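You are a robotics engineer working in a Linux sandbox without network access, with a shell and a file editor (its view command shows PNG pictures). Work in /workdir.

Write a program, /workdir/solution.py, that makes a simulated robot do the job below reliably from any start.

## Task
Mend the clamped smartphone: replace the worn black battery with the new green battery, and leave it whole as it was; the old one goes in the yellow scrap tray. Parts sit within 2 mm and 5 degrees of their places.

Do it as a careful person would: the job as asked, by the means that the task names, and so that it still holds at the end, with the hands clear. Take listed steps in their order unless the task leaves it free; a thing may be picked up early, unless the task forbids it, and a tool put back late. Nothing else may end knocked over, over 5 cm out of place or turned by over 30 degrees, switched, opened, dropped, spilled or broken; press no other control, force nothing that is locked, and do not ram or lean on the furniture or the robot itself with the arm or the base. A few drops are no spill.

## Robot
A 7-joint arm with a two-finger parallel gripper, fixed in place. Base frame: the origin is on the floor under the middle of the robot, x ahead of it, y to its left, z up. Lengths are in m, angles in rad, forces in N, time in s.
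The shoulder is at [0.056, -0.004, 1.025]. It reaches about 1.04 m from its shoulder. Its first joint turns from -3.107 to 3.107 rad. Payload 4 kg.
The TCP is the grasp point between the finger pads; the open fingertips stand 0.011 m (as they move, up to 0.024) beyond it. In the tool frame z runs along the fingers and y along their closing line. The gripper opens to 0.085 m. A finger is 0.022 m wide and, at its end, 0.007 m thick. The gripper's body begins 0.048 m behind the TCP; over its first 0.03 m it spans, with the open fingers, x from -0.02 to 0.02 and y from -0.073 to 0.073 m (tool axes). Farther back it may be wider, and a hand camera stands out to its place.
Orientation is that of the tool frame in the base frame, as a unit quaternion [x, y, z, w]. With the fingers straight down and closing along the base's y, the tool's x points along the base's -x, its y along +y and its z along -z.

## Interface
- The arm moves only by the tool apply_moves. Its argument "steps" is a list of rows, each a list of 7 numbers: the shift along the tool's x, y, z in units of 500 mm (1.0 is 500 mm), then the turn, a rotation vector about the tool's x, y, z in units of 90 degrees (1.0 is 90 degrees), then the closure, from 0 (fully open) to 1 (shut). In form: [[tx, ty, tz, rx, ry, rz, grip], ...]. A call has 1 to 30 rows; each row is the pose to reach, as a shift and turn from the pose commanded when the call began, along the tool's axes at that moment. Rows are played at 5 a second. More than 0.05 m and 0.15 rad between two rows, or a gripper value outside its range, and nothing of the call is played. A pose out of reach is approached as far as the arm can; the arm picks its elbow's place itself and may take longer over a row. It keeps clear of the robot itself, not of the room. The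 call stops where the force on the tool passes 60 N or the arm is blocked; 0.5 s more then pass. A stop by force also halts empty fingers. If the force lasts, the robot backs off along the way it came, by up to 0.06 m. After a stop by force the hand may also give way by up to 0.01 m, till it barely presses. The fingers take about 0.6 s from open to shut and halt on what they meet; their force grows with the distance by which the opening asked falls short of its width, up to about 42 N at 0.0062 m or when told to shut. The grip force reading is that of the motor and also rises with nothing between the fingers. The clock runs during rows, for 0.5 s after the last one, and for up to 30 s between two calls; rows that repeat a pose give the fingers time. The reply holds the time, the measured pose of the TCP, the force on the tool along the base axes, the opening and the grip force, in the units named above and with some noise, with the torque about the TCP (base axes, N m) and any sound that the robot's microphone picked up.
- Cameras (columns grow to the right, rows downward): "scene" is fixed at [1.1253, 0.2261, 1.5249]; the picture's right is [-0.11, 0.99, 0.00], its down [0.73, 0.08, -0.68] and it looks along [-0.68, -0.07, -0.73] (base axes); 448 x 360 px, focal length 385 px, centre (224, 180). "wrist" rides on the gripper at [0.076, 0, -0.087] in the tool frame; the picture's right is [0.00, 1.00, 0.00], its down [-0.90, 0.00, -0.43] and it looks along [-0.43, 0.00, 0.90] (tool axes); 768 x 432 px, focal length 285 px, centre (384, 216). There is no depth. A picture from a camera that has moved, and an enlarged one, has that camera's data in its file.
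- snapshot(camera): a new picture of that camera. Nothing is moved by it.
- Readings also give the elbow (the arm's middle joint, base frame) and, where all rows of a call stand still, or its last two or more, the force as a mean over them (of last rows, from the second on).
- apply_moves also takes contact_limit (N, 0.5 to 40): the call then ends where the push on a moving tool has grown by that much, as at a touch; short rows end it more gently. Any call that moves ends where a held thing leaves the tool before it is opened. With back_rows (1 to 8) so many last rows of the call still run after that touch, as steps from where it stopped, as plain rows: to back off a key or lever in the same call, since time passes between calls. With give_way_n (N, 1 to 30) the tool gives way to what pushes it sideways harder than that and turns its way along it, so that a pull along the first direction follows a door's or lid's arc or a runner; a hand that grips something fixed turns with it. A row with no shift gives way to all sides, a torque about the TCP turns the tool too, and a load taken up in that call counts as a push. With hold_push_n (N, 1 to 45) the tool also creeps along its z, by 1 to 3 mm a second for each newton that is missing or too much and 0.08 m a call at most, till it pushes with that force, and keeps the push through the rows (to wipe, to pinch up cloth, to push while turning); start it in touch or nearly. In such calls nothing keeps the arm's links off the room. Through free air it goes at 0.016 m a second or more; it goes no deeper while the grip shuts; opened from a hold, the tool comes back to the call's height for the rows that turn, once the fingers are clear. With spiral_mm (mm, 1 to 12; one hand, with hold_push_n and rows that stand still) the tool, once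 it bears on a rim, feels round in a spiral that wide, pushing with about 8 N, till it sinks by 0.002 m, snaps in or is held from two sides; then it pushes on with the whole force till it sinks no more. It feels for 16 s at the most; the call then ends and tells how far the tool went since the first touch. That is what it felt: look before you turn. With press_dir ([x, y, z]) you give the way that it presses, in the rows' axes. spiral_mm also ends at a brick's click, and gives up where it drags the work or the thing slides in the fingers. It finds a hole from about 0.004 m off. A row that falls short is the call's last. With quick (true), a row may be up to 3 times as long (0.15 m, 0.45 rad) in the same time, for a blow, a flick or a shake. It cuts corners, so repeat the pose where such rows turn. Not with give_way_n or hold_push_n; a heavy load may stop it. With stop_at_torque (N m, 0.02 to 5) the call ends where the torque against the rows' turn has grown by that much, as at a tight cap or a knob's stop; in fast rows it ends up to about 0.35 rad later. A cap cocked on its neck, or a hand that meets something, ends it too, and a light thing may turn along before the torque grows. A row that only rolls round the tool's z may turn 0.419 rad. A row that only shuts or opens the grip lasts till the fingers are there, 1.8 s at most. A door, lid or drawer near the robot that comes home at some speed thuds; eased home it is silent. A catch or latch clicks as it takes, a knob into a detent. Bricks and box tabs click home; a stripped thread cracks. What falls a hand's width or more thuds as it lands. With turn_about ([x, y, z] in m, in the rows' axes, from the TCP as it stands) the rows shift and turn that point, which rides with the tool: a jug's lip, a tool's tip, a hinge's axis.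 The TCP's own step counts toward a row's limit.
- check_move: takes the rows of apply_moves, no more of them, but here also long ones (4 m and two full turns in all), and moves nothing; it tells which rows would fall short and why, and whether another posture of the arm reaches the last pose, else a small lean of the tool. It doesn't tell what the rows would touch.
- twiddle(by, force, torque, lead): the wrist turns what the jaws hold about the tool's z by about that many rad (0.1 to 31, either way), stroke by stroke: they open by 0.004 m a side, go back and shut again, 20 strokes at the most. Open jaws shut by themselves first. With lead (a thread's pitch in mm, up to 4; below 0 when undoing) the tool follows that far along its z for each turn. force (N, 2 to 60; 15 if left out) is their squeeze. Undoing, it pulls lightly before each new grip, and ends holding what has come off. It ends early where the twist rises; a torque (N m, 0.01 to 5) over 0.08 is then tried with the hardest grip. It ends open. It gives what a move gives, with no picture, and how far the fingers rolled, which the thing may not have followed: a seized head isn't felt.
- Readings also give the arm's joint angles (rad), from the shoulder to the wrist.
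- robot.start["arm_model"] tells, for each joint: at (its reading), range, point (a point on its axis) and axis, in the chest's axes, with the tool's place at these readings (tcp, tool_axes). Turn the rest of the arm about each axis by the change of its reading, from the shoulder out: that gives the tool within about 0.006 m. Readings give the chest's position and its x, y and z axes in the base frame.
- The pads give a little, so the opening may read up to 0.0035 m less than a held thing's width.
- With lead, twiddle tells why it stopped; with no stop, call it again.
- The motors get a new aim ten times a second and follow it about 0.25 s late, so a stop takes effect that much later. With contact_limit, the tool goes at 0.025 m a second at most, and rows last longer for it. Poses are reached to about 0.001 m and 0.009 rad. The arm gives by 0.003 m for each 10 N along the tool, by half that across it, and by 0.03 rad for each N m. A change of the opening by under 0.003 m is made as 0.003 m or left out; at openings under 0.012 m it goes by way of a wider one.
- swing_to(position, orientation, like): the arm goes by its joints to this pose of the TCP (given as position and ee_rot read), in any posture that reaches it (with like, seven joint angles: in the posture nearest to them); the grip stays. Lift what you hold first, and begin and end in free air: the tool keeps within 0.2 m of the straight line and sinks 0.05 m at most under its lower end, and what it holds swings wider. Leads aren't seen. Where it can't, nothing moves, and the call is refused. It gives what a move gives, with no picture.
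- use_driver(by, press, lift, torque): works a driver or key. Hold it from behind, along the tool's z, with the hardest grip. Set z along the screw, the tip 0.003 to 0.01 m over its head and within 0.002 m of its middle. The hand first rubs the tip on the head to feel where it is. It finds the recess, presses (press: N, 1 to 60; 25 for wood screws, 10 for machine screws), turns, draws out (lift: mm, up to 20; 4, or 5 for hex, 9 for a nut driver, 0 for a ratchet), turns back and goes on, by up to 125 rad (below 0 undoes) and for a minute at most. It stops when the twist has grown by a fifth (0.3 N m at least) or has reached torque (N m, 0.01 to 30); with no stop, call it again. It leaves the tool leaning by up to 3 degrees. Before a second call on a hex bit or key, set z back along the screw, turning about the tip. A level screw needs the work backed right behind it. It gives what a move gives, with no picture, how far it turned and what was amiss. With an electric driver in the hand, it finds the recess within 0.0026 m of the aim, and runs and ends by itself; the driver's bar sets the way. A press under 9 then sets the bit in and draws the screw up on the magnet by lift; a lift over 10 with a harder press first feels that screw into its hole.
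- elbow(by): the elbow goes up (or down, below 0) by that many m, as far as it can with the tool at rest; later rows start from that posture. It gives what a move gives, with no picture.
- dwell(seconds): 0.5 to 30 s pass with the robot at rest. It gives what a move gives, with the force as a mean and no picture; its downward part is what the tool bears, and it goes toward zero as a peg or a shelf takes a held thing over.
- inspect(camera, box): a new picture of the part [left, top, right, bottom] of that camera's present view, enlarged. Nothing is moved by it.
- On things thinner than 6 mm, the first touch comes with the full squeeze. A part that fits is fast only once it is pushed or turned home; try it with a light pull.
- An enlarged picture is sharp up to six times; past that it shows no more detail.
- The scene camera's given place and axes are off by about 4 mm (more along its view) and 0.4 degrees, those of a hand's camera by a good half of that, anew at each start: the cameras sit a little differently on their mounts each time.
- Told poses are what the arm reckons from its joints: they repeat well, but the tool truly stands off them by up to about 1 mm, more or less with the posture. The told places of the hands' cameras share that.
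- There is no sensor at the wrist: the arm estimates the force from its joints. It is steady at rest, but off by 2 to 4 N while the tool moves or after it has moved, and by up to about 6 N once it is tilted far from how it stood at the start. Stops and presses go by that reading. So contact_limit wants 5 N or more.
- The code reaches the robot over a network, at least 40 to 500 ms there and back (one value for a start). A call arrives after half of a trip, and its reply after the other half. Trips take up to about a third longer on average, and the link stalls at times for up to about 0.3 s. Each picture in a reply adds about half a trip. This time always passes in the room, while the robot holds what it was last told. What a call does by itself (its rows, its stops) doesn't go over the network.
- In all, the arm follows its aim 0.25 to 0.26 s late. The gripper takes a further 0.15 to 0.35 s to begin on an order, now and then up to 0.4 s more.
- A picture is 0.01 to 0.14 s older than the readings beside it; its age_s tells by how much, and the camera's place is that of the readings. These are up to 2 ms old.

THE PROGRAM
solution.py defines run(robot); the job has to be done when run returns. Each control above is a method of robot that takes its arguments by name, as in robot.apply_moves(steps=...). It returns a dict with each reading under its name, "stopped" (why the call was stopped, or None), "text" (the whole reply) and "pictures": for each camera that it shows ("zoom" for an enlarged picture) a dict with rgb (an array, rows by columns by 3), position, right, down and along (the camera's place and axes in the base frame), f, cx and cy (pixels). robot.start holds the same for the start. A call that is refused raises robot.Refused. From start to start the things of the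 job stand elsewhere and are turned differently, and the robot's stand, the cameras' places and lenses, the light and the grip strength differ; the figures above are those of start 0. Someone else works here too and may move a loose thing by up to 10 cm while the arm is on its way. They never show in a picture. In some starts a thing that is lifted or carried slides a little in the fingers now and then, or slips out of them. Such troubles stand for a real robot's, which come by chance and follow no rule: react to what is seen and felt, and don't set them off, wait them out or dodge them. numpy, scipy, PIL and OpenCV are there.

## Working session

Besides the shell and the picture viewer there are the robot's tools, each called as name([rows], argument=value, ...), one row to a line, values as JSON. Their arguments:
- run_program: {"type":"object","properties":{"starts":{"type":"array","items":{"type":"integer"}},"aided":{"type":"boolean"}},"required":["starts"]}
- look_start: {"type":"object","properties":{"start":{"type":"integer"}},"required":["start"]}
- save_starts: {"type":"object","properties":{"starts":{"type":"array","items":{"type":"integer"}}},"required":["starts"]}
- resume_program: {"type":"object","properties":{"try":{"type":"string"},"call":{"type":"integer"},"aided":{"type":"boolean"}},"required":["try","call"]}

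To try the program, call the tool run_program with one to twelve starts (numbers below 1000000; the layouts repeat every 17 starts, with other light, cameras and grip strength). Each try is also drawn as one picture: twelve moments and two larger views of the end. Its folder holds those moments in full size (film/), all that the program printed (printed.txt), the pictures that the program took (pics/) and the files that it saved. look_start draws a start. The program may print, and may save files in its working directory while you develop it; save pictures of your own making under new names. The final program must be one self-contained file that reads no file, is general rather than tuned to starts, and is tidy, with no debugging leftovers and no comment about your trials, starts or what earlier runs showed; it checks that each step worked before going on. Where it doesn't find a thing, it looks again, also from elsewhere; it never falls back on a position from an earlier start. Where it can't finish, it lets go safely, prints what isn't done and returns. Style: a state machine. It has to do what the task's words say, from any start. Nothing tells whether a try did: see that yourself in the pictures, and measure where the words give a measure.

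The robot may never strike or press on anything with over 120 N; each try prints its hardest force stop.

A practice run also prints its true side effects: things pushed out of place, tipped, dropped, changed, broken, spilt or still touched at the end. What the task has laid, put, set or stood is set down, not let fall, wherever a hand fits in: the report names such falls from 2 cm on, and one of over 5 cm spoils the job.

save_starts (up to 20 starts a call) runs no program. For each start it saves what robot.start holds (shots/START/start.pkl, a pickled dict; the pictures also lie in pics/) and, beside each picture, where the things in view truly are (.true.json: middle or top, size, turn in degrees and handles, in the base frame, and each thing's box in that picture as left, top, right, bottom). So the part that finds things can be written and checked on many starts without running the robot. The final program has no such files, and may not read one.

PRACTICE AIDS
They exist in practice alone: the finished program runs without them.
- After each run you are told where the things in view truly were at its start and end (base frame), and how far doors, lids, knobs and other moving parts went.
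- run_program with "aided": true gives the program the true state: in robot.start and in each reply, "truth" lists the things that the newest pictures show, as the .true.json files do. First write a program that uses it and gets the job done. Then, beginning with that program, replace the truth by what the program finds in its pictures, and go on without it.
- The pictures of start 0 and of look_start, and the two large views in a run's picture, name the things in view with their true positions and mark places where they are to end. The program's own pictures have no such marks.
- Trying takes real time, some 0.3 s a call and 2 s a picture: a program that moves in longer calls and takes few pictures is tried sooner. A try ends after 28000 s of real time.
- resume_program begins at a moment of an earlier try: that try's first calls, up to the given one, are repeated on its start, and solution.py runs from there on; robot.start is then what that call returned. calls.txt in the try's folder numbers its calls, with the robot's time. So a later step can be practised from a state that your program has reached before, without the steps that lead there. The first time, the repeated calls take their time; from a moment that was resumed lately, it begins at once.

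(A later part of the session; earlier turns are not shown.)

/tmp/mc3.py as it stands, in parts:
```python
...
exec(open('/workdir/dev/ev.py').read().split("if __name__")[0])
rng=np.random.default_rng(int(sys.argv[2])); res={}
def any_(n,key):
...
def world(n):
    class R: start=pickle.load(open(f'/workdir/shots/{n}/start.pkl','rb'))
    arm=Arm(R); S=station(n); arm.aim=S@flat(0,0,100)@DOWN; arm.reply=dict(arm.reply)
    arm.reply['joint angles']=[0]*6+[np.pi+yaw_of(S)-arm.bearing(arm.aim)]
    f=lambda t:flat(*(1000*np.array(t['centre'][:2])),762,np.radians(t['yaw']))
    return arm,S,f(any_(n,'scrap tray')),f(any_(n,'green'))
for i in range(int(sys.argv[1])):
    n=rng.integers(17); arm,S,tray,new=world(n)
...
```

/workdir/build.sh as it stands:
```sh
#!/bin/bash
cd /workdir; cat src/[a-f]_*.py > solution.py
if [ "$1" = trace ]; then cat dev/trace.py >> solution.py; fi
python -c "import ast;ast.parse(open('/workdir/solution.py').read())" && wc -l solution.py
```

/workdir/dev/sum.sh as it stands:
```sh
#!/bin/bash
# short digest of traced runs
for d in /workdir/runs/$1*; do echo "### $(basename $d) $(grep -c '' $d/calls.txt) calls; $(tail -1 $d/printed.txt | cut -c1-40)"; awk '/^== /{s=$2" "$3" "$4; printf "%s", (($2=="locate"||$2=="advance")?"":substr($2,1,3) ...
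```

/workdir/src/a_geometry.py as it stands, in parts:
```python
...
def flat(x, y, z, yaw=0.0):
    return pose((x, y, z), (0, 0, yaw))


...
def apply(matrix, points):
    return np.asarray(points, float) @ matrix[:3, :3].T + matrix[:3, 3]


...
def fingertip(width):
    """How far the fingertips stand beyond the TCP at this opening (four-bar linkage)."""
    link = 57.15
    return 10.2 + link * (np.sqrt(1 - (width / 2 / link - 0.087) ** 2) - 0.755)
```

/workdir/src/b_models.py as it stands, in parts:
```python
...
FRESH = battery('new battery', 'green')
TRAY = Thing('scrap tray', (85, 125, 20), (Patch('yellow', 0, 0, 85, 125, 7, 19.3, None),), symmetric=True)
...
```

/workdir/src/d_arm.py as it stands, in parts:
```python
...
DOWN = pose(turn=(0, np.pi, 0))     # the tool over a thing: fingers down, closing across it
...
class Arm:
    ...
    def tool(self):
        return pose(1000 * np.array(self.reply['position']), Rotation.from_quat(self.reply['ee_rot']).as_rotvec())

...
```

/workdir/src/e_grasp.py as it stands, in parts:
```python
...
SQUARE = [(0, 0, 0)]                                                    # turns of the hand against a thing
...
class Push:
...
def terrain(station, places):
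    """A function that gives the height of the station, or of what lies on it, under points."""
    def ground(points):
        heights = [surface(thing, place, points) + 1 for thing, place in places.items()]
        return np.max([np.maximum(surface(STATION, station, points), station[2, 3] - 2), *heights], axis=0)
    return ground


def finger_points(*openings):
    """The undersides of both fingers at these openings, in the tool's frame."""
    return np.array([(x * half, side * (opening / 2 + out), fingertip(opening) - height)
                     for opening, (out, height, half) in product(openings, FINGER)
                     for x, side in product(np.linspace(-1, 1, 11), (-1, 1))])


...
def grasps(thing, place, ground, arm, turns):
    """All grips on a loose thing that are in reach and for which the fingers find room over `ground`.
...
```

```bash
cd /workdir; cat dev/mkdrop.sh; cat dev/drop.py 2>/dev/null
```

```text
#!/bin/bash
cd /workdir; ./build.sh trace; sed "s/__DROP__/$1/; s/__SEED__/${2:-0}/" dev/drop.py >> solution.py

# ======== development: drop each part once on its way (not part of the final program)
_DROP = __DROP__
_dropped = []; _rng = [None]
_travel = Arm.travel
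def _t(self, target, height, stride=40.0):
    j = _J[0]
    if j is not None and self.held_width and np.linalg.norm((target - self.aim)[:2, 3]) > 60:
        key = (j.part.name, j.goal)
        if _rng[0] is None: _rng[0] = np.random.default_rng(int(self.robot.start['pictures']['scene']['rgb'].sum()) + __SEED__)
        if _dropped.count(key) < 2 and any(k in j.part.name for k in _DROP):
            _dropped.append(key); r = _rng[0]
            if self.aim[2, 3] < height - 2: self.shift(UP * (height - self.aim[2, 3]), stride=stride)
            mid = self.path(self.aim, moved(target, UP * max(0, height - target[2, 3])), 20)[r.integers(2, 19)]
            mid = mid @ pose((r.normal(0, 5), r.normal(0, 7), -3), r.normal(0, 1, 3) * (0.06, 0.06, 0.1))
            self.move(mid, stride)
            _L('## DROP', j.part.name, _rel(self.tool @ j.grip))
            o, h = self.opening, self.held_width; self.held_width = None
            self.set_opening(self.width + 8); self.settle(); self.set_opening(o); self.held_width = h
            self.play([self.aim])
    return _travel(self, target, height, stride)
Arm.travel = _t
```

```bash
cd /workdir; dev/mkdrop.sh "('battery','plate','cover')" 3
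```

```text
1388 solution.py
```

run_program(starts=[111,117,121,125,128,131], aided=true)

```text
start 111: the program ran to its end; ended at 1147 s after 802 calls; force stops 0; side effects: none; picture: runs/038_start111/film.png
truly, at the start (base frame, m): new green battery middle [0.55, 0.253, 0.764], turned -31.0 degrees; phone back cover middle [0.456, 0.371, 0.797], turned -45.0 degrees; yellow scrap tray top [0.632, 0.177, 0.766], turned -48.0 degrees
truly, at the end (base frame, m): phone back cover middle [0.456, 0.371, 0.797], turned -45.0 degrees; worn black battery middle [0.632, 0.18, 0.768], turned -50.0 degrees; yellow scrap tray top [0.632, 0.177, 0.766], turned -48.0 degrees; scrap tray middle [0.632, 0.177, 0.772], turned -48.0 degrees; phone leaflet middle [0.798, 0.018, 0.829], turned -46.0 degrees; screen cloth middle [0.92, 0.209, 0.761], its own corners [[0.812, 0.207, 0.761], [0.919, 0.106, 0.761], [1.023, 0.21, 0.761], [0.916, 0.312, 0.761]], 100% lying open; battery tester switch middle [0.719, 0.507, 0.786], turned to -14.0 degrees (shut -14.0, open 14.0); water bottle cap middle [1.008, 0.095, 0.927], turned -45.0 degrees; tester charge key middle [0.692, 0.535, 0.786], slid to -0.0 (shut 0.0, open 0.001); water bottle middle [1.008, 0.095, 0.846], turned -45.0 degrees; UV lamp drawer middle [0.909, 0.464, 0.78], slid to 0.0 (shut 0.0, open 0.165); UV curing lamp middle [0.933, 0.488, 0.812], turned -45.0 degrees
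truly, parts that move: tester charge key slides from 0 (shut) to 1 (open) mm: -0 at the start, -0 to -0 on the way, -0 at the end; battery tester switch turns from -14 (shut) to 14 (open) degrees: -14 at the start, -14 to -14 on the way, -14 at the end; warming plate switch turns from -14 (shut) to 14 (open) degrees: -14 at the start, -14 to -14 on the way, -14 at the end; tester contact lid turns from 0 (shut) to 105 (open) degrees: -0 at the start, -0 to -0 on the way, -0 at the end; UV lamp drawer slides from 0 (shut) to 165 (open) mm: 0 at the start, 0 to 0 on the way, 0 at the end; UV lamp start key slides from 0 (shut) to 1 (open) mm: -0 at the start, -0 to -0 on the way, -0 at the end
back cover: it slipped out of the fingers
coil plate: it slipped out of the fingers
worn battery: it slipped out of the fingers
worn battery: it slipped out of the fingers
new battery: the fingers did not close on it
new battery: it slipped out of the fingers
new battery: it slipped out of the fingers
coil plate: it slipped out of the fingers
coil plate: it slipped out of the fingers
back cover: it slipped out of the fingers
back cover: it slipped out of the fingers
Done: the new battery is in, the phone is whole, the worn battery is in the scrap tray.

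start 117: the program ran to its end; ended at 1136 s after 918 calls; force stops 0; side effects: none; picture: runs/038_start117/film.png
truly, at the start (base frame, m): new green battery middle [0.653, 0.352, 0.768], turned -54.0 degrees; phone back cover middle [0.562, 0.478, 0.797], turned -45.0 degrees; yellow scrap tray top [0.736, 0.273, 0.766], turned -39.0 degrees
truly, at the end (base frame, m): phone back cover middle [0.562, 0.478, 0.797], turned -45.0 degrees; worn black battery middle [0.738, 0.273, 0.768], turned -39.0 degrees; yellow scrap tray top [0.736, 0.273, 0.766], turned -39.0 degrees; scrap tray middle [0.736, 0.273, 0.772], turned -39.0 degrees; phone leaflet middle [0.909, 0.134, 0.829], turned -45.0 degrees; screen cloth middle [1.026, 0.316, 0.761], its own corners [[0.918, 0.314, 0.761], [1.025, 0.212, 0.761], [1.129, 0.316, 0.761], [1.022, 0.418, 0.761]], 100% lying open; water bottle middle [1.114, 0.202, 0.846], turned -45.0 degrees
truly, parts that move: tester charge key slides from 0 (shut) to 1 (open) mm: -0 at the start, -0 to -0 on the way, -0 at the end; battery tester switch turns from -14 (shut) to 14 (open) degrees: -14 at the start, -14 to -14 on the way, -14 at the end; UV lamp start key slides from 0 (shut) to 1 (open) mm: -0 at the start, -0 to -0 on the way, -0 at the end; UV lamp drawer slides from 0 (shut) to 165 (open) mm: 0 at the start, 0 to 0 on the way, 0 at the end
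back cover: it slipped out of the fingers
back cover: it slipped out of the fingers
coil plate: it slipped out of the fingers
coil plate: it slipped out of the fingers
connector: it slipped out of the fingers
worn battery: it slipped out of the fingers
worn battery: it slipped out of the fingers
new battery: it slipped out of the fingers
new battery: it slipped out of the fingers
coil plate: it slipped out of the fingers
coil plate: it slipped out of the fingers
back cover: it slipped out of the fingers
back cover: it slipped out of the fingers
Done: the new battery is in, the phone is whole, the worn battery is in the scrap tray.

start 121: the program ran to its end; ended at 1099 s after 890 calls; force stops 0; side effects: none; picture: runs/038_start121/film.png
truly, at the start (base frame, m): new green battery middle [0.674, 0.343, 0.771], turned -44.0 degrees; phone back cover middle [0.527, 0.442, 0.797], turned -45.0 degrees; yellow scrap tray top [0.716, 0.239, 0.766], turned -45.0 degrees
truly, at the end (base frame, m): phone back cover middle [0.527, 0.442, 0.797], turned -45.0 degrees; worn black battery middle [0.716, 0.243, 0.768], turned -47.0 degrees; yellow scrap tray top [0.713, 0.242, 0.766], turned -45.0 degrees; scrap tray middle [0.713, 0.242, 0.772], turned -45.0 degrees; phone leaflet middle [0.87, 0.093, 0.829], turned -45.0 degrees; screen cloth middle [0.991, 0.28, 0.761], its own corners [[0.883, 0.278, 0.761], [0.99, 0.176, 0.761], [1.094, 0.28, 0.761], [0.987, 0.382, 0.761]], 100% lying open; water bottle cap middle [1.078, 0.166, 0.927], turned -45.0 degrees; water bottle middle [1.078, 0.166, 0.846], turned -45.0 degrees; UV lamp drawer middle [0.98, 0.534, 0.78], slid to 0.0 (shut 0.0, open 0.165); UV curing lamp middle [1.004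, 0.559, 0.812], turned -45.0 degrees
truly, parts that move: tester charge key slides from 0 (shut) to 1 (open) mm: -0 at the start, -0 to -0 on the way, -0 at the end; battery tester switch turns from -14 (shut) to 14 (open) degrees: -14 at the start, -14 to -14 on the way, -14 at the end; UV lamp drawer slides from 0 (shut) to 165 (open) mm: 0 at the start, 0 to 0 on the way, 0 at the end; UV lamp start key slides from 0 (shut) to 1 (open) mm: -0 at the start, -0 to -0 on the way, -0 at the end
back cover: it slipped out of the fingers
coil plate: it slipped out of the fingers
worn battery: it slipped out of the fingers
worn battery: the fingers did not close on it
worn battery: the fingers did not close on it
worn battery: it slipped out of the fingers
new battery: it slipped out of the fingers
new battery: it slipped out of the fingers
coil plate: it slipped out of the fingers
coil plate: it slipped out of the fingers
back cover: it slipped out of the fingers
back cover: it slipped out of the fingers
Done: the new battery is in, the phone is whole, the worn battery is in the scrap tray.

start 125: the program ran to its end; ended at 989 s after 737 calls; force stops 0; side effects: none; picture: runs/038_start125/film.png
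truly, at the start (base frame, m): new green battery middle [0.654, 0.299, 0.764], turned -58.0 degrees; phone back cover middle [0.562, 0.407, 0.797], turned -45.0 degrees; yellow scrap tray top [0.738, 0.2, 0.766], turned -46.0 degrees
truly, at the end (base frame, m): phone back cover middle [0.562, 0.407, 0.797], turned -45.0 degrees; worn black battery middle [0.739, 0.2, 0.768], turned -46.0 degrees; yellow scrap tray top [0.738, 0.2, 0.766], turned -46.0 degrees; scrap tray middle [0.738, 0.2, 0.772], turned -46.0 degrees; phone leaflet middle [0.909, 0.063, 0.829], turned -45.0 degrees; screen cloth middle [1.026, 0.245, 0.761], its own corners [[0.918, 0.243, 0.761], [1.025, 0.141, 0.761], [1.129, 0.246, 0.761], [1.022, 0.347, 0.761]], 100% lying open; water bottle cap middle [1.114, 0.131, 0.927], turned -45.0 degrees; water bottle middle [1.114, 0.131, 0.846], turned -45.0 degrees; UV lamp drawer middle [1.015, 0.499, 0.78], slid to 0.0 (shut 0.0, open 0.165)
truly, parts that move: tester charge key slides from 0 (shut) to 1 (open) mm: -0 at the start, -0 to -0 on the way, -0 at the end; battery tester switch turns from -14 (shut) to 14 (open) degrees: -14 at the start, -14 to -14 on the way, -14 at the end; warming plate dial turns from 0 (shut) to 180 (open) degrees: 0 at the start, 0 to 0 on the way, 0 at the end; tester contact lid turns from 0 (shut) to 105 (open) degrees: -0 at the start, -0 to -0 on the way, -0 at the end; UV lamp start key slides from 0 (shut) to 1 (open) mm: -0 at the start, -0 to -0 on the way, -0 at the end; UV lamp drawer slides from 0 (shut) to 165 (open) mm: 0 at the start, 0 to 0 on the way, 0 at the end; bit case lid turns from 0 (shut) to 120 (open) degrees: -0 at the start, -0 to -0 on the way, -0 at the end
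back cover: it slipped out of the fingers
back cover: it slipped out of the fingers
coil plate: it slipped out of the fingers
worn battery: it slipped out of the fingers
worn battery: it slipped out of the fingers
new battery: it slipped out of the fingers
new battery: it slipped out of the fingers
coil plate: it slipped out of the fingers
back cover: it slipped out of the fingers
Done: the new battery is in, the phone is whole, the worn battery is in the scrap tray.

start 128: the program ran to its end; ended at 1027 s after 844 calls; force stops 0; side effects: none; picture: runs/038_start128/film.png
truly, at the start (base frame, m): new green battery middle [0.55, 0.254, 0.764], turned -31.0 degrees; phone back cover middle [0.456, 0.371, 0.797], turned -45.0 degrees; yellow scrap tray top [0.632, 0.178, 0.766], turned -48.0 degrees
truly, at the end (base frame, m): phone back cover middle [0.456, 0.371, 0.797], turned -45.0 degrees; worn black battery middle [0.632, 0.178, 0.768], turned -47.0 degrees; yellow scrap tray top [0.632, 0.178, 0.766], turned -48.0 degrees; scrap tray middle [0.632, 0.178, 0.772], turned -48.0 degrees; phone leaflet middle [0.798, 0.018, 0.829], turned -46.0 degrees; screen cloth middle [0.92, 0.21, 0.761], its own corners [[0.812, 0.208, 0.761], [0.919, 0.106, 0.761], [1.023, 0.21, 0.761], [0.916, 0.312, 0.761]], 100% lying open; UV lamp start key middle [0.908, 0.362, 0.842], slid to -0.0 (shut 0.0, open 0.001); water bottle cap middle [1.008, 0.096, 0.927], turned -45.0 degrees; water bottle middle [1.008, 0.096, 0.846], turned -45.0 degrees; UV lamp drawer middle [0.909, 0.464, 0.78], slid to 0.0 (shut 0.0, open 0.165); UV curing lamp middle [0.933, 0.488, 0.812], turned -45.0 degrees
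truly, parts that move: tester charge key slides from 0 (shut) to 1 (open) mm: -0 at the start, -0 to -0 on the way, -0 at the end; battery tester switch turns from -14 (shut) to 14 (open) degrees: -14 at the start, -14 to -14 on the way, -14 at the end; warming plate dial turns from 0 (shut) to 180 (open) degrees: 0 at the start, 0 to 0 on the way, 0 at the end; tester contact lid turns from 0 (shut) to 105 (open) degrees: -0 at the start, -0 to -0 on the way, -0 at the end; warming plate switch turns from -14 (shut) to 14 (open) degrees: -14 at the start, -14 to -14 on the way, -14 at the end; UV lamp start key slides from 0 (shut) to 1 (open) mm: -0 at the start, -0 to -0 on the way, -0 at the end; UV lamp drawer slides from 0 (shut) to 165 (open) mm: 0 at the start, 0 to 0 on the way, 0 at the end; bit case lid turns from 0 (shut) to 120 (open) degrees: -0 at the start, -0 to -0 on the way, -0 at the end
back cover: it slipped out of the fingers
back cover: it slipped out of the fingers
coil plate: it slipped out of the fingers
worn battery: it slipped out of the fingers
worn battery: it slipped out of the fingers
new battery: the fingers did not close on it
new battery: it slipped out of the fingers
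new battery: it slipped out of the fingers
coil plate: it slipped out of the fingers
coil plate: it slipped out of the fingers
back cover: it slipped out of the fingers
back cover: it slipped out of the fingers
Done: the new battery is in, the phone is whole, the worn battery is in the scrap tray.

start 131: the program ran to its end; ended at 1086 s after 803 calls; force stops 0; side effects: none; picture: runs/038_start131/film.png
truly, at the start (base frame, m): new green battery middle [0.649, 0.259, 0.769], turned -63.0 degrees; phone back cover middle [0.527, 0.371, 0.797], turned -45.0 degrees; yellow scrap tray top [0.704, 0.162, 0.766], turned -44.0 degrees; scrap tray middle [0.704, 0.162, 0.772], turned -44.0 degrees; phone leaflet middle [0.873, 0.028, 0.829], turned -45.0 degrees
truly, at the end (base frame, m): phone back cover middle [0.527, 0.371, 0.797], turned -45.0 degrees; worn black battery middle [0.704, 0.162, 0.768], turned -44.0 degrees; yellow scrap tray top [0.704, 0.162, 0.766], turned -44.0 degrees; scrap tray middle [0.704, 0.162, 0.772], turned -44.0 degrees; phone leaflet middle [0.873, 0.028, 0.829], turned -45.0 degrees; screen cloth middle [0.99, 0.21, 0.761], its own corners [[0.883, 0.208, 0.761], [0.99, 0.106, 0.761], [1.094, 0.21, 0.761], [0.987, 0.312, 0.761]], 100% lying open; water bottle cap middle [1.078, 0.096, 0.927], turned -45.0 degrees; battery tester switch middle [0.79, 0.507, 0.786], turned to -14.0 degrees (shut -14.0, open 14.0); water bottle middle [1.078, 0.096, 0.846], turned -45.0 degrees; tester charge key middle [0.763, 0.536, 0.786], slid to -0.0 (shut 0.0, open 0.001); UV lamp drawer middle [0.98, 0.464, 0.78], slid to 0.0 (shut 0.0, open 0.165)
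truly, parts that move: tester charge key slides from 0 (shut) to 1 (open) mm: -0 at the start, -0 to -0 on the way, -0 at the end; battery tester switch turns from -14 (shut) to 14 (open) degrees: -14 at the start, -14 to -14 on the way, -14 at the end; UV lamp drawer slides from 0 (shut) to 165 (open) mm: 0 at the start, 0 to 0 on the way, 0 at the end
back cover: it slipped out of the fingers
back cover: it slipped out of the fingers
coil plate: it slipped out of the fingers
worn battery: it slipped out of the fingers
worn battery: it slipped out of the fingers
new battery: it slipped out of the fingers
new battery: it slipped out of the fingers
coil plate: it slipped out of the fingers
coil plate: it slipped out of the fingers
back cover: it slipped out of the fingers
back cover: it slipped out of the fingers
Done: the new battery is in, the phone is whole, the worn battery is in the scrap tray.
```

```bash
cd /workdir; dev/sum.sh 038 | sed 's/\[it slipped out of the fingers\]/S/g'; grep -m1 "== lay connector" -A16 runs/038_start117/trace.txt | grep -v "fit " | cut -c1-150; for r in 111 128; do grep -m1 "did not close" -B13 runs/038_start$r/trace.txt | grep -v "fit " | cut -c1-150; done
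```

```text
### 038_start111 802 calls; Done: the new battery is in, the phone i
surbc grabc lifbc laybc DROP S recbc gracp lifcp laycp DROP S reccp gracp lifcp laycp gract lifct layct grawb lifwb laywb DROP S recwb grawb lifwb laywb DROP S recwb granb [the fingers did not close on it] recnb granb lifnb laynb granb lifnb insnb DROP S recnb granb lifnb laynb granb lifnb insnb DROP S recnb granb lifnb laynb granb lifnb insnb prenb gract lifct insct prect gracp lifcp inscp DROP S reccp gracp lifcp laycp gracp lifcp inscp DROP S reccp gracp lifcp inscp precp grabc lifbc insbc DROP S recbc grabc lifbc insbc DROP S recbc grabc lifbc insbc prebc 
### 038_start117 918 calls; Done: the new battery is in, the phone i
surbc grabc lifbc laybc DROP S recbc grabc lifbc laybc DROP S recbc grabc lifbc laybc gracp lifcp laycp DROP S reccp gracp lifcp laycp DROP S reccp gracp lifcp laycp gract lifct S recct gract lifct layct grawb lifwb laywb DROP S recwb grawb lifwb laywb DROP S recwb grawb lifwb laywb granb lifnb laynb granb lifnb insnb S recnb granb lifnb insnb DROP S recnb granb lifnb laynb granb lifnb insnb prenb gract lifct insct prect gracp lifcp inscp DROP S reccp gracp lifcp laycp DROP S reccp gracp lifcp inscp precp grabc lifbc insbc DROP S recbc grabc lifbc insbc DROP S recbc grabc lifbc laybc grabc lifbc insbc prebc 
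### 038_start121 890 calls; Done: the new battery is in, the phone i
surbc grabc lifbc laybc DROP S recbc grabc lifbc laybc gracp lifcp laycp DROP S reccp gracp lifcp laycp gract lifct layct grawb lifwb laywb DROP S recwb grawb [the fingers did not close on it] recwb grawb nudwb grawb [the fingers did not close on it] recwb grawb lifwb laywb DROP S recwb grawb lifwb laywb granb lifnb insnb DROP S recnb granb lifnb laynb DROP S recnb granb lifnb {unseen} laynb granb lifnb insnb prenb gract lifct insct prect gracp lifcp inscp DROP S reccp gracp lifcp laycp DROP S reccp gracp lifcp laycp gracp lifcp inscp precp grabc lifbc insbc DROP S recbc grabc lifbc laybc DROP S recbc grabc lifbc insbc prebc 
### 038_start125 737 calls; Done: the new battery is in, the phone i
surbc grabc lifbc laybc DROP S recbc grabc lifbc laybc DROP S recbc grabc lifbc laybc gracp lifcp laycp DROP S reccp gracp lifcp laycp gract lifct layct grawb lifwb laywb DROP S recwb grawb lifwb laywb DROP S recwb grawb lifwb laywb granb lifnb {unseen} laynb granb lifnb insnb DROP S recnb granb lifnb laynb DROP S recnb granb lifnb laynb granb lifnb insnb prenb gract lifct insct prect gracp lifcp inscp DROP S reccp gracp lifcp inscp precp grabc lifbc insbc DROP S recbc grabc lifbc insbc prebc 
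### 038_start128 844 calls; Done: the new battery is in, the phone i
surbc grabc lifbc laybc DROP S recbc grabc lifbc laybc DROP S recbc grabc lifbc laybc gracp lifcp laycp DROP S reccp gracp lifcp laycp gract lifct layct grawb lifwb laywb DROP S recwb grawb lifwb laywb DROP S recwb {miss new} grawb lifwb laywb granb [the fingers did not close on it] recnb granb lifnb insnb DROP S recnb granb lifnb laynb granb lifnb insnb DROP S recnb granb lifnb laynb granb lifnb insnb prenb gract lifct insct prect gracp lifcp inscp DROP S reccp gracp lifcp inscp DROP S reccp gracp lifcp inscp precp grabc lifbc insbc DROP S recbc grabc lifbc insbc DROP S recbc grabc lifbc laybc grabc lifbc insbc prebc 
### 038_start131 803 calls; Done: the new battery is in, the phone i
surbc grabc lifbc laybc DROP S recbc grabc lifbc laybc DROP S recbc grabc lifbc laybc gracp lifcp laycp DROP S reccp gracp lifcp laycp gract lifct layct grawb lifwb laywb DROP S recwb grawb lifwb laywb DROP S recwb grawb lifwb laywb granb lifnb insnb DROP S recnb granb lifnb laynb DROP S recnb granb lifnb insnb prenb gract lifct insct prect gracp lifcp inscp DROP S reccp gracp lifcp laycp DROP S reccp gracp lifcp laycp gracp lifcp inscp precp grabc lifbc insbc DROP S recbc grabc lifbc laybc DROP S recbc grabc lifbc insbc prebc 
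== lay connector t=354.9 call=270
    mv (-23.6 0.7 62.9 | 0.0 -0.1 -0.2) e [0.4 0.8 0.6] F [-1 -1  0] w 24.1 gf 41
    mv (-52.4 -15.9 62.5 | -0.1 -0.1 -0.1) e [0.3 0.2 0.2] F [ 1 -1  1] w 24.1 gf 0
    mv (-52.3 -16.0 61.6 | 0.0 -0.1 -0.2) e [0.5 0.1 0.6] F [ 0 -2  1] w 24.1 gf 42
      TRUE battery connector (-49.5 -15.7 36.6 | 0.0 -0.0 0.0) tilt 0
  held True part (-49.5 -15.7 36.6 | -0.0 -0.0 -0.0) offset [ 0.25 -0.37  0.61] [-0.1 -0.1  0.1]
    mv (-52.3 -16.0 61.8 | 0.0 -0.1 -0.2) e [0.5 0.4 0.8] F [ 1 -2  1] w 24.1 gf 41
    mv (-52.8 -16.1 54.1 | 0.0 -0.1 -0.2) e [-0.   0.3  0. ] F [-1  0  2] w 24.1 gf 42 stopped in row 7: the force on the tool changed by as much as w
  lowered gap 0.31
    mv (-52.8 -16.1 54.0 | 0.0 -0.1 -0.2) e [-0.   0.3 -0.1] F [-1  0  2] w 31.0 gf 0
    mv (-52.3 -16.2 72.9 | 0.0 -0.1 -0.2) e [ 0.3  0.1 -0.8] F [0 0 1] w 31.0 gf 0
== locate connector t=366.1 call=279 [ 0.7  1.1 -0.4  0.7  0.3  1.3  1.4]
    mv (-52.6 -16.7 95.0 | 0.0 -0.1 -0.0) e [ 0.  -0.3 -0. ] F [ 0 -1  1] w 31.0 gf 0
    mv (-49.5 -65.7 118.0 | -0.1 -0.1 -0.2) e [ 0.4  0.  -0.6] F [-1 -1  2] w 85.3 gf 0
      TRUE battery connector (-50.2 -16.4 28.6 | 0.0 -0.0 0.0) tilt 0
  measured new battery (150.0 -17.4 -0.2 | -0.0 0.1 13.9)
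== grasp new battery t=390.4 call=275
  plan ('(153.4 -31.2 16.3 | -0.0 -0.0 -76.1)', 72, np.float64(80.0), np.float64(2.87)) 0.4s
    mv (153.0 -31.8 79.7 | -0.1 -0.0 -76.5) e [-0.3 -0.4 -0.2] F [1 0 1] w 80.0 gf 0
    mv (154.0 -31.1 36.5 | -0.2 -0.1 -76.2) e [0.4 0.1 0.1] F [ 0 -1  3] w 80.0 gf 0
    mv (154.2 -31.1 36.8 | -0.1 -0.0 -76.2) e [0.7 0.1 0.4] F [ 0 -1  3] w 80.0 gf 0
    mv (153.7 -31.2 16.5 | -0.1 -0.0 -76.2) e [0.7 0.1 0.3] F [ 1 -1  2] w 80.0 gf 0
  lowered gap 0.34
    mv (153.6 -30.8 18.2 | -0.2 0.1 -76.2) e [0.5 0.5 2. ] F [ 0 -1  4] w 70.5 gf 0
    mv (154.5 -30.3 19.7 | 0.3 0.3 -76.2) e [1.4 1.  3.5] F [ 1 -1  6] w 64.7 gf 1
!! MISHAP the fingers did not close on it
  measured new battery (150.0 -16.4 -0.2 | -0.0 0.1 13.9)
== grasp new battery t=440.7 call=368
  plan ('(153.5 -30.2 16.3 | -0.0 -0.0 -76.1)', 72, np.float64(80.0), np.float64(2.95)) 0.4s
    mv (153.0 -29.9 80.4 | 0.0 0.3 -76.0) e [-0.3  0.2  0.3] F [1 0 1] w 80.4 gf 0
    mv (154.5 -30.5 36.5 | -0.1 0.2 -75.9) e [ 0.7 -0.2  0.1] F [ 0 -2  1] w 80.4 gf 0
    mv (154.4 -30.5 36.9 | 0.0 0.3 -75.9) e [ 0.6 -0.1  0.5] F [ 0 -2  1] w 80.4 gf 0
    mv (153.3 -30.0 15.9 | -0.1 0.2 -75.9) e [ 0.1  0.1 -0.2] F [1 0 2] w 80.4 gf 0
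  lowered gap -0.21
    mv (153.2 -30.0 16.0 | -0.1 0.2 -75.9) e [ 0.1  0.2 -0.5] F [ 1 -1  2] w 80.4 gf 0
    mv (153.3 -29.9 16.1 | 0.0 0.3 -75.9) e [ 0.1  0.3 -0.6] F [1 0 2] w 80.4 gf 0
    mv (153.6 -29.7 18.0 | -0.2 0.2 -75.8) e [0.4 0.4 1.3] F [-1  0  3] w 70.4 gf 1
    mv (154.3 -29.0 20.2 | -0.3 0.1 -76.0) e [1.2 1.2 3.5] F [0 0 6] w 64.0 gf 8
!! MISHAP the fingers did not close on it
```

```bash
cd /workdir; cat > /tmp/d.py <<'E'
exec(open('/tmp/mc3.py').read().split("for i in range(int")[0].replace("int(sys.argv[2])","0"))
arm,S,tray,new=world(9)
p=S@flat(150,-17.4,-0.2,np.radians(13.9)); ground=terrain(S,{TRAY:tray}); print(rel(S,tray),fingertip(72),fingertip(80))
for g in sorted(grasps(FRESH,p,ground,arm,SQUARE),key=lambda g:-g.score)[:8]:
    pts=apply(g.tool,finger_points(73,76,g.opening)); c=pts[:,2]-ground(pts); i=c.argmin()
    print(rel(S,g.tool@DOWN).round(1),g.opening,round(g.score,2),'closest',apply(np.linalg.inv(S),pts[i]).round(1),c[i].round(2))
E
python /tmp/d.py; grep -A14 "== grasp new" runs/038_start111/trace.txt | grep -v "fit " | sed -n 14,30p | cut -c1-140;  grep "did not close" -B11 runs/038_start121/trace.txt | grep "measured\|plan\|gf\|MISH" | cut -c1-140; grep -m1 "== lift connector" -B3 -A4 runs/038_start117/trace.txt | cut -c1-160
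```

```text
[261.03 -12.24   0.     0.    -0.    -3.  ] 15.045383106876791 12.20886703372459
[153.4 -31.2  16.3  -0.   -0.  -76.1] 80.0 3.01 closest [ 98.8 -37.3  12.6] 0.6
[153.8 -32.8  16.3  -0.   -0.  -76.1] 80.0 2.96 closest [ 98.6 -36.5  12.6] 0.6
[154.2 -34.3  16.3  -0.   -0.  -76.1] 80.0 2.91 closest [ 99.  -38.1  12.6] 0.6
[154.6 -35.8  16.3  -0.   -0.  -76.1] 80.0 2.87 closest [ 98.8 -37.3  12.6] 0.6
[153.4 -31.2  16.3   0.   -0.  103.9] 80.0 2.81 closest [ 97.6 -32.7  12.6] 0.6
[153.8 -32.8  15.6  -0.   -0.  -76.1] 77.5 2.78 closest [121.3 -53.2   0.8] 0.84
[153.8 -32.8  16.3   0.   -0.  103.9] 80.0 2.76 closest [ 98.  -34.2  12.6] 0.6
[154.2 -34.3  15.5  -0.   -0.  -76.1] 77.5 2.73 closest [121.6 -54.7   0.8] 0.83
    mv (152.7 -30.3 94.6 | 0.2 -0.1 -76.2) e [-0.3  0.7 -0.3] F [ 0 -1  2] w 64.4 gf 0
--
== grasp new battery t=425.0 call=297
  plan ('(120.7 -24.3 22.0 | -0.0 -0.0 -0.1)', 44, np.float64(58.68210968370346), np.float64(2.5)) 1.9s
    mv (120.9 -23.9 79.5 | 0.1 0.0 0.1) e [ 0.2  0.3 -0.4] F [-2 -1  3] w 59.2 gf 0
    mv (120.4 -23.9 42.2 | 0.1 0.0 0.1) e [-0.3  0.4  0.1] F [ 0 -1  1] w 59.2 gf 0
    mv (120.5 -23.9 42.2 | 0.1 0.0 0.1) e [-0.2  0.4  0.1] F [ 0 -2  1] w 59.2 gf 0
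    mv (120.4 -24.9 22.4 | 0.1 0.0 0.1) e [-0.4 -0.4  0.4] F [ 0 -1  2] w 59.2 gf 0
  lowered gap 0.41
    mv (120.2 -24.7 21.8 | 0.1 0.0 0.1) e [-0.7 -0.2  0.1] F [ 0 -1  1] w 59.2 gf 0
    mv (120.2 -24.7 21.8 | 0.1 0.0 0.1) e [-0.7 -0.2  0.1] F [ 0 -1  2] w 49.3 gf 0
    mv (120.5 -24.0 23.8 | 0.1 0.0 0.1) e [-0.3  0.4  2.1] F [2 0 5] w 46.4 gf 36
== lift new battery t=442.1 call=306
    mv (119.9 -24.1 27.0 | 0.1 0.0 0.1) e [-0.7  0.3 -0.5] F [2 0 0] w 46.4 gf 36
      TRUE new green battery (146.8 -19.6 3.7 | 0.0 0.0 12.8) tilt 2
--
== grasp new battery t=476.3 call=331
  measured new battery (174.2 33.3 7.1 | -0.1 -0.2 1.0)
  plan ('(178.9 -18.8 15.7 | -0.0 -0.0 -92.9)', 72, np.float64(77.5), np.float64(3.25)) 0.3s
    mv (179.2 -18.5 80.2 | -0.1 0.2 -93.2) e [0.2 0.2 0.1] F [-1  0  0] w 78.4 gf 0
    mv (179.0 -18.6 35.0 | -0.2 0.2 -93.2) e [ 0.1  0.1 -0.5] F [-2  1  1] w 78.4 gf 0
    mv (179.0 -18.5 35.9 | -0.1 0.2 -93.2) e [0.1 0.3 0.4] F [-2  2  0] w 78.4 gf 0
    mv (178.9 -18.9 15.9 | -0.1 0.2 -93.2) e [0.  0.  0.3] F [-1  0  0] w 78.4 gf 0
    mv (179.5 -18.5 18.1 | 0.2 0.1 -92.6) e [0.7 0.4 2.5] F [-1  0  2] w 70.4 gf 1
    mv (178.7 -18.2 19.9 | 0.2 0.1 -92.6) e [-0.1  0.7  4.3] F [-1  2  6] w 64.4 gf 2
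!! MISHAP the fingers did not close on it
  plan ('(176.0 -20.9 15.8 | -0.0 -0.0 -86.0)', 72, np.float64(80.0), np.float64(3.5)) 0.4s
    mv (175.8 -20.4 78.8 | -0.1 -0.0 -86.1) e [-0.2  0.4 -0.8] F [ 0  0 -1] w 80.0 gf 0
    mv (175.6 -20.9 36.0 | 0.2 0.1 -86.0) e [-0.3  0.1  0.1] F [ 0  1 -1] w 80.0 gf 0
    mv (175.3 -21.2 35.8 | 0.2 0.2 -86.0) e [-0.6 -0.3 -0.1] F [ 0  0 -1] w 80.0 gf 0
    mv (176.1 -20.8 15.5 | 0.1 0.0 -86.0) e [-0.2 -0.  -0.3] F [0 1 2] w 80.0 gf 0
    mv (176.0 -20.7 15.5 | 0.2 0.2 -86.0) e [-0.3  0.1 -0.6] F [-1  1  2] w 80.0 gf 0
    mv (176.1 -20.7 15.6 | 0.2 0.2 -86.0) e [-0.2  0.1 -0.8] F [0 1 2] w 80.0 gf 0
    mv (176.5 -20.3 18.1 | 0.1 0.2 -86.1) e [0.1 0.5 1.7] F [0 0 2] w 70.0 gf 0
    mv (177.7 -20.1 19.9 | -0.3 0.4 -85.7) e [1.3 0.7 3.5] F [ 2 -1  5] w 64.0 gf 13
!! MISHAP the fingers did not close on it
     fit connector 1 (-21.4 0.5 29.0 | 0.1 0.0 0.0) -> (-21.7 0.5 28.3 | 0.1 0.9 0.0) q 0.90
     fit connector 1 (-21.7 0.5 28.3 | 0.1 0.9 0.0) -> (-21.7 0.5 28.3 | 0.1 1.0 0.0) q 0.90
  held True part (-21.7 0.5 28.3 | 0.1 1.0 0.0) offset [-0.1  -0.11  2.05] [-0.3 -1.   0.3]
== lift connector t=330.7 call=250
    mv (-24.0 1.7 55.3 | 0.2 0.1 -0.2) e [0. 0. 0.] F [ 0 -1  1] w 15.8 gf 0 stopped in row 1: the held thing left the tool; the commanded pose is 
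!! MISHAP it slipped out of the fingers
== recover connector t=332.1 call=251
    mv (-24.1 1.2 54.8 | 0.1 0.0 -0.2) e [-0.1 -0.5 -0.5] F [-2 -2  0] w 23.0 gf 0
```

```bash
cd /workdir; ls; cat build.sh; wc -l src/*; cat src/a_geometry.py src/b_models.py
```

```text
build.sh
dev
pics
runs
shots
solution.py
src
start0
#!/bin/bash
cd /workdir; cat src/[a-f]_*.py > solution.py
if [ "$1" = trace ]; then cat dev/trace.py >> solution.py; fi
python -c "import ast;ast.parse(open('/workdir/solution.py').read())" && wc -l solution.py
   72 src/a_geometry.py
  123 src/b_models.py
  245 src/c_vision.py
  215 src/d_arm.py
  160 src/e_grasp.py
  505 src/f_job.py
 1320 total
"""Replace the battery of a clamped smartphone.

Cover, coil plate and connector come off and are laid aside, the worn battery goes to the scrap
tray, then the new battery and the three parts are pressed home in the reverse order.

Lengths are in mm and poses are 4x4 matrices in the base frame, unless a name says otherwise.
"""
from copy import copy
from dataclasses import dataclass, field
from enum import Enum, auto
from itertools import product
from typing import NamedTuple

import cv2
import numpy as np
from scipy.optimize import linprog
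from scipy.spatial.transform import Rotation

UP = np.array([0.0, 0.0, 1.0])


# ---------------------------------------------------------------- geometry

def pose(position=(0, 0, 0), turn=(0, 0, 0)):
    matrix = np.eye(4)
    matrix[:3, :3] = Rotation.from_rotvec(np.array(turn, float)).as_matrix()
    matrix[:3, 3] = position
    return matrix


def flat(x, y, z, yaw=0.0):
    return pose((x, y, z), (0, 0, yaw))


def moved(matrix, shift):
    return pose(shift) @ matrix


def apply(matrix, points):
    return np.asarray(points, float) @ matrix[:3, :3].T + matrix[:3, 3]


def between(a, b):
    """Pose b as seen from pose a."""
    return np.linalg.solve(a, b)


def turn_of(matrix):
    return Rotation.from_matrix(matrix[:3, :3]).as_rotvec()


def yaw_of(matrix):
    return np.arctan2(matrix[1, 0], matrix[0, 0])


def tilt_of(matrix):
    return np.arccos(min(1.0, abs(matrix[2, 2])))


def wrap(angle):
    return (angle + np.pi) % (2 * np.pi) - np.pi


def ramp(value, low, high):
    return np.clip((value - low) / (high - low), 0, 1)


def fingertip(width):
    """How far the fingertips stand beyond the TCP at this opening (four-bar linkage)."""
    link = 57.15
    return 10.2 + link * (np.sqrt(1 - (width / 2 / link - 0.087) ** 2) - 0.755)


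# ---------------------------------------------------------------- shapes of the things

@dataclass(frozen=True)
class Patch:
    """A rounded rectangle of one colour. Its sides keep that colour down to `foot` (None: no clear edge)."""
    colour: str
    x: float
    y: float
    length: float
    width: float
    radius: float
    top: float
    foot: float

    def distance(self, x, y):
        """Signed distance from the outline, negative inside."""
        dx = np.abs(x - self.x) - self.length / 2 + self.radius
        dy = np.abs(y - self.y) - self.width / 2 + self.radius
        outside = np.hypot(np.maximum(dx, 0), np.maximum(dy, 0))
        return outside + np.minimum(np.maximum(dx, dy), 0) - self.radius

    def outline(self, count):
        """Evenly spaced points of the outline, and their outward normals."""
        angle = np.linspace(0, 2 * np.pi, 360, endpoint=False) + np.pi / 360
        ray = np.stack([np.cos(angle), np.sin(angle)], 1)
        core = np.array([self.length, self.width]) / 2 - self.radius
        line = np.sign(ray) * core + self.radius * ray
        line = np.vstack([line, line[:1]])
        run = np.r_[0, np.cumsum(np.linalg.norm(np.diff(line, axis=0), axis=1))]
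        at = (np.arange(count) + 0.5) * run[-1] / count
        points = np.stack([np.interp(at, run, line[:, k]) for k in (0, 1)], 1)
        normals = points - np.clip(points, -core, core)
        return points + (self.x, self.y), normals / np.linalg.norm(normals, axis=1, keepdims=True)


def disc(colour, x, y, diameter, top):
    return Patch(colour, x, y, diameter, diameter, diameter / 2, top, top)


def block(x0, x1, y0, y1, top):
    return Patch('plain', (x0 + x1) / 2, (y0 + y1) / 2, x1 - x0, y1 - y0, 0.1, top, 0)


@dataclass(frozen=True, eq=False)
class Thing:
    """A thing's own frame lies under its middle; x runs along the phone when it is seated."""
    name: str
    size: tuple
    patches: tuple
    symmetric: bool = False     # looks the same after half a turn
    seat: tuple = None          # its place in the station's frame
    hold: tuple = None          # best x of the fingers, and height of their tips
    leeway: tuple = None        # how far both may be off when it is put into the phone
    knob: Patch = None          # what it is held by, if not by its sides
    snaps: bool = True          # is heard going home; otherwise it only sinks to its floor

    @property
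    def handle(self):
        """The shape that the fingers close on."""
        return self.knob or Patch('plain', 0, 0, *self.size[:2], 0, self.size[2], 0)

    def corners(self):
        return np.array(list(product((-0.5, 0.5), (-0.5, 0.5), (0, 1)))) * self.size

    def bare(self, k, x, y):
        """Which points lie on patch `k` and under no later one."""
        own, *later = (patch.distance(x, y) < 0 for patch in self.patches[k:])
        return own & ~np.any(later, axis=0)

    def underside(self, margin):
        """A grid of points under the thing and `margin` around it."""
        x, y = (np.linspace(-1, 1, 30) * (side / 2 + margin) for side in self.size[:2])
        return np.array(list(product(x, y, [0])))


def battery(name, colour):
    patches = (Patch(colour, 4, 0, 63.3, 43.75, 2.1, 4.4, 1.3), Patch('orange', -32, 0, 7.7, 43.8, 0.3, 2.5, 0),
               Patch('light', 27.7, 0, 9.1, 40, 0.3, 5, 5))
    return Thing(name, (72, 44, 5), patches, seat=(17, 0, 24), hold=(0, 0.7), leeway=(7, 1.5), snaps=False)


KNOB = disc('light', 4, 0, 35.6, 21)
COVER = Thing('back cover', (147, 72, 21),
              (Patch('blue', 0, 0, 146.6, 71.2, 8.4, 7.9, None), KNOB,
               disc('dark', -57.9, 16.9, 11.7, 12.2), disc('dark', -43.9, 16.9, 11.7, 12.2)),
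              seat=(0, 0, 24), hold=(KNOB.x, 11.5), leeway=(8, 5), knob=KNOB)
PLATE = Thing('coil plate', (78, 56, 3),
              (Patch('dark', 0, 0, 77.8, 55.8, 0.5, 3, 0.6), disc('orange', -6, 0, 44.05, 3.5),
               disc('plain', -6, 0, 19.45, 3.5)),
              seat=(29, 0, 29), hold=(0, -2), leeway=(12, 3))
CONNECTOR = Thing('connector', (16, 24, 4.4),
                  (Patch('orange', 0, 0, 16, 24, 1.8, 3.9, None), Patch('plain', 0, 0, 9, 16, 1.4, 4.25, 4.25)),
                  symmetric=True, seat=(-20.8, 0, 26.7), hold=(-3, 0.9), leeway=(3, 1.5))
WORN = battery('worn battery', 'dark')
FRESH = battery('new battery', 'green')
TRAY = Thing('scrap tray', (85, 125, 20), (Patch('yellow', 0, 0, 85, 125, 7, 19.3, None),), symmetric=True)
TRAY_WALL, TRAY_FLOOR = 4.5, 4.0

# The repair station; its frame lies on the mat under the middle of the clamped phone.
RIB_TOP, CAN_TOP = 7, 28.5
STATION = Thing('station', (635, 190, 34), (
    block(-310, 325, -105, 85, 0), block(-99, 99, -50, 50, 12), block(-72, 72, -36, 36, 24),    # mat, holder, phone
    block(-86, 86, -20, 20, 23), block(85, 104, -8, 8, 28),                                     # clamp
    block(-67, -19, -30, 30, 26.1), block(-32, -19, -14, 14, 27),                               # board, socket
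    block(-65, -36, -27, -2, CAN_TOP),                                                          # shield can
    *(disc('plain', x, 16.9, 13, 31.5) for x in (-57.9, -43.9)),                                # lenses
    block(52, 68, -30, 30, 29), *(block(59, 63, y - 2, y + 2, 34) for y in (-18, 18)),          # pegs
    *(block(x, x + 15, y - 1, y + 1, 27.5) for x in (-19, 37) for y in (-23.3, 23.3)),          # rails
    *(block(135, 195, y - 2, y + 2, RIB_TOP) for y in (-72, -46, 22, 48)),                      # ribs on the mat
    *(block(x - 2, x + 2, -85, 15, RIB_TOP) for x in (-278, -246))))

# Where parts can lie so that the fingers get round them again: x, y, z and yaw at the station.
ACROSS = -np.pi / 2
RIB_RESTS = [(x, y, RIB_TOP, 0) for y in (-59, 35) for x in (162, 152)]
RESTS = {
    COVER: [(-180, -10, 0, ACROSS), (-200, -10, 0, ACROSS), (-160, -10, 0, ACROSS)],
    PLATE: [(-262, -35, RIB_TOP, ACROSS), (-269, -35, RIB_TOP, ACROSS), *RIB_RESTS],
    CONNECTOR: [(-50, -16, CAN_TOP, 0), (-121, 0, 0, 0), (-121, -65, 0, 0), (0, -80, 0, 0)],
    FRESH: RIB_RESTS,
    WORN: RIB_RESTS,
}
```

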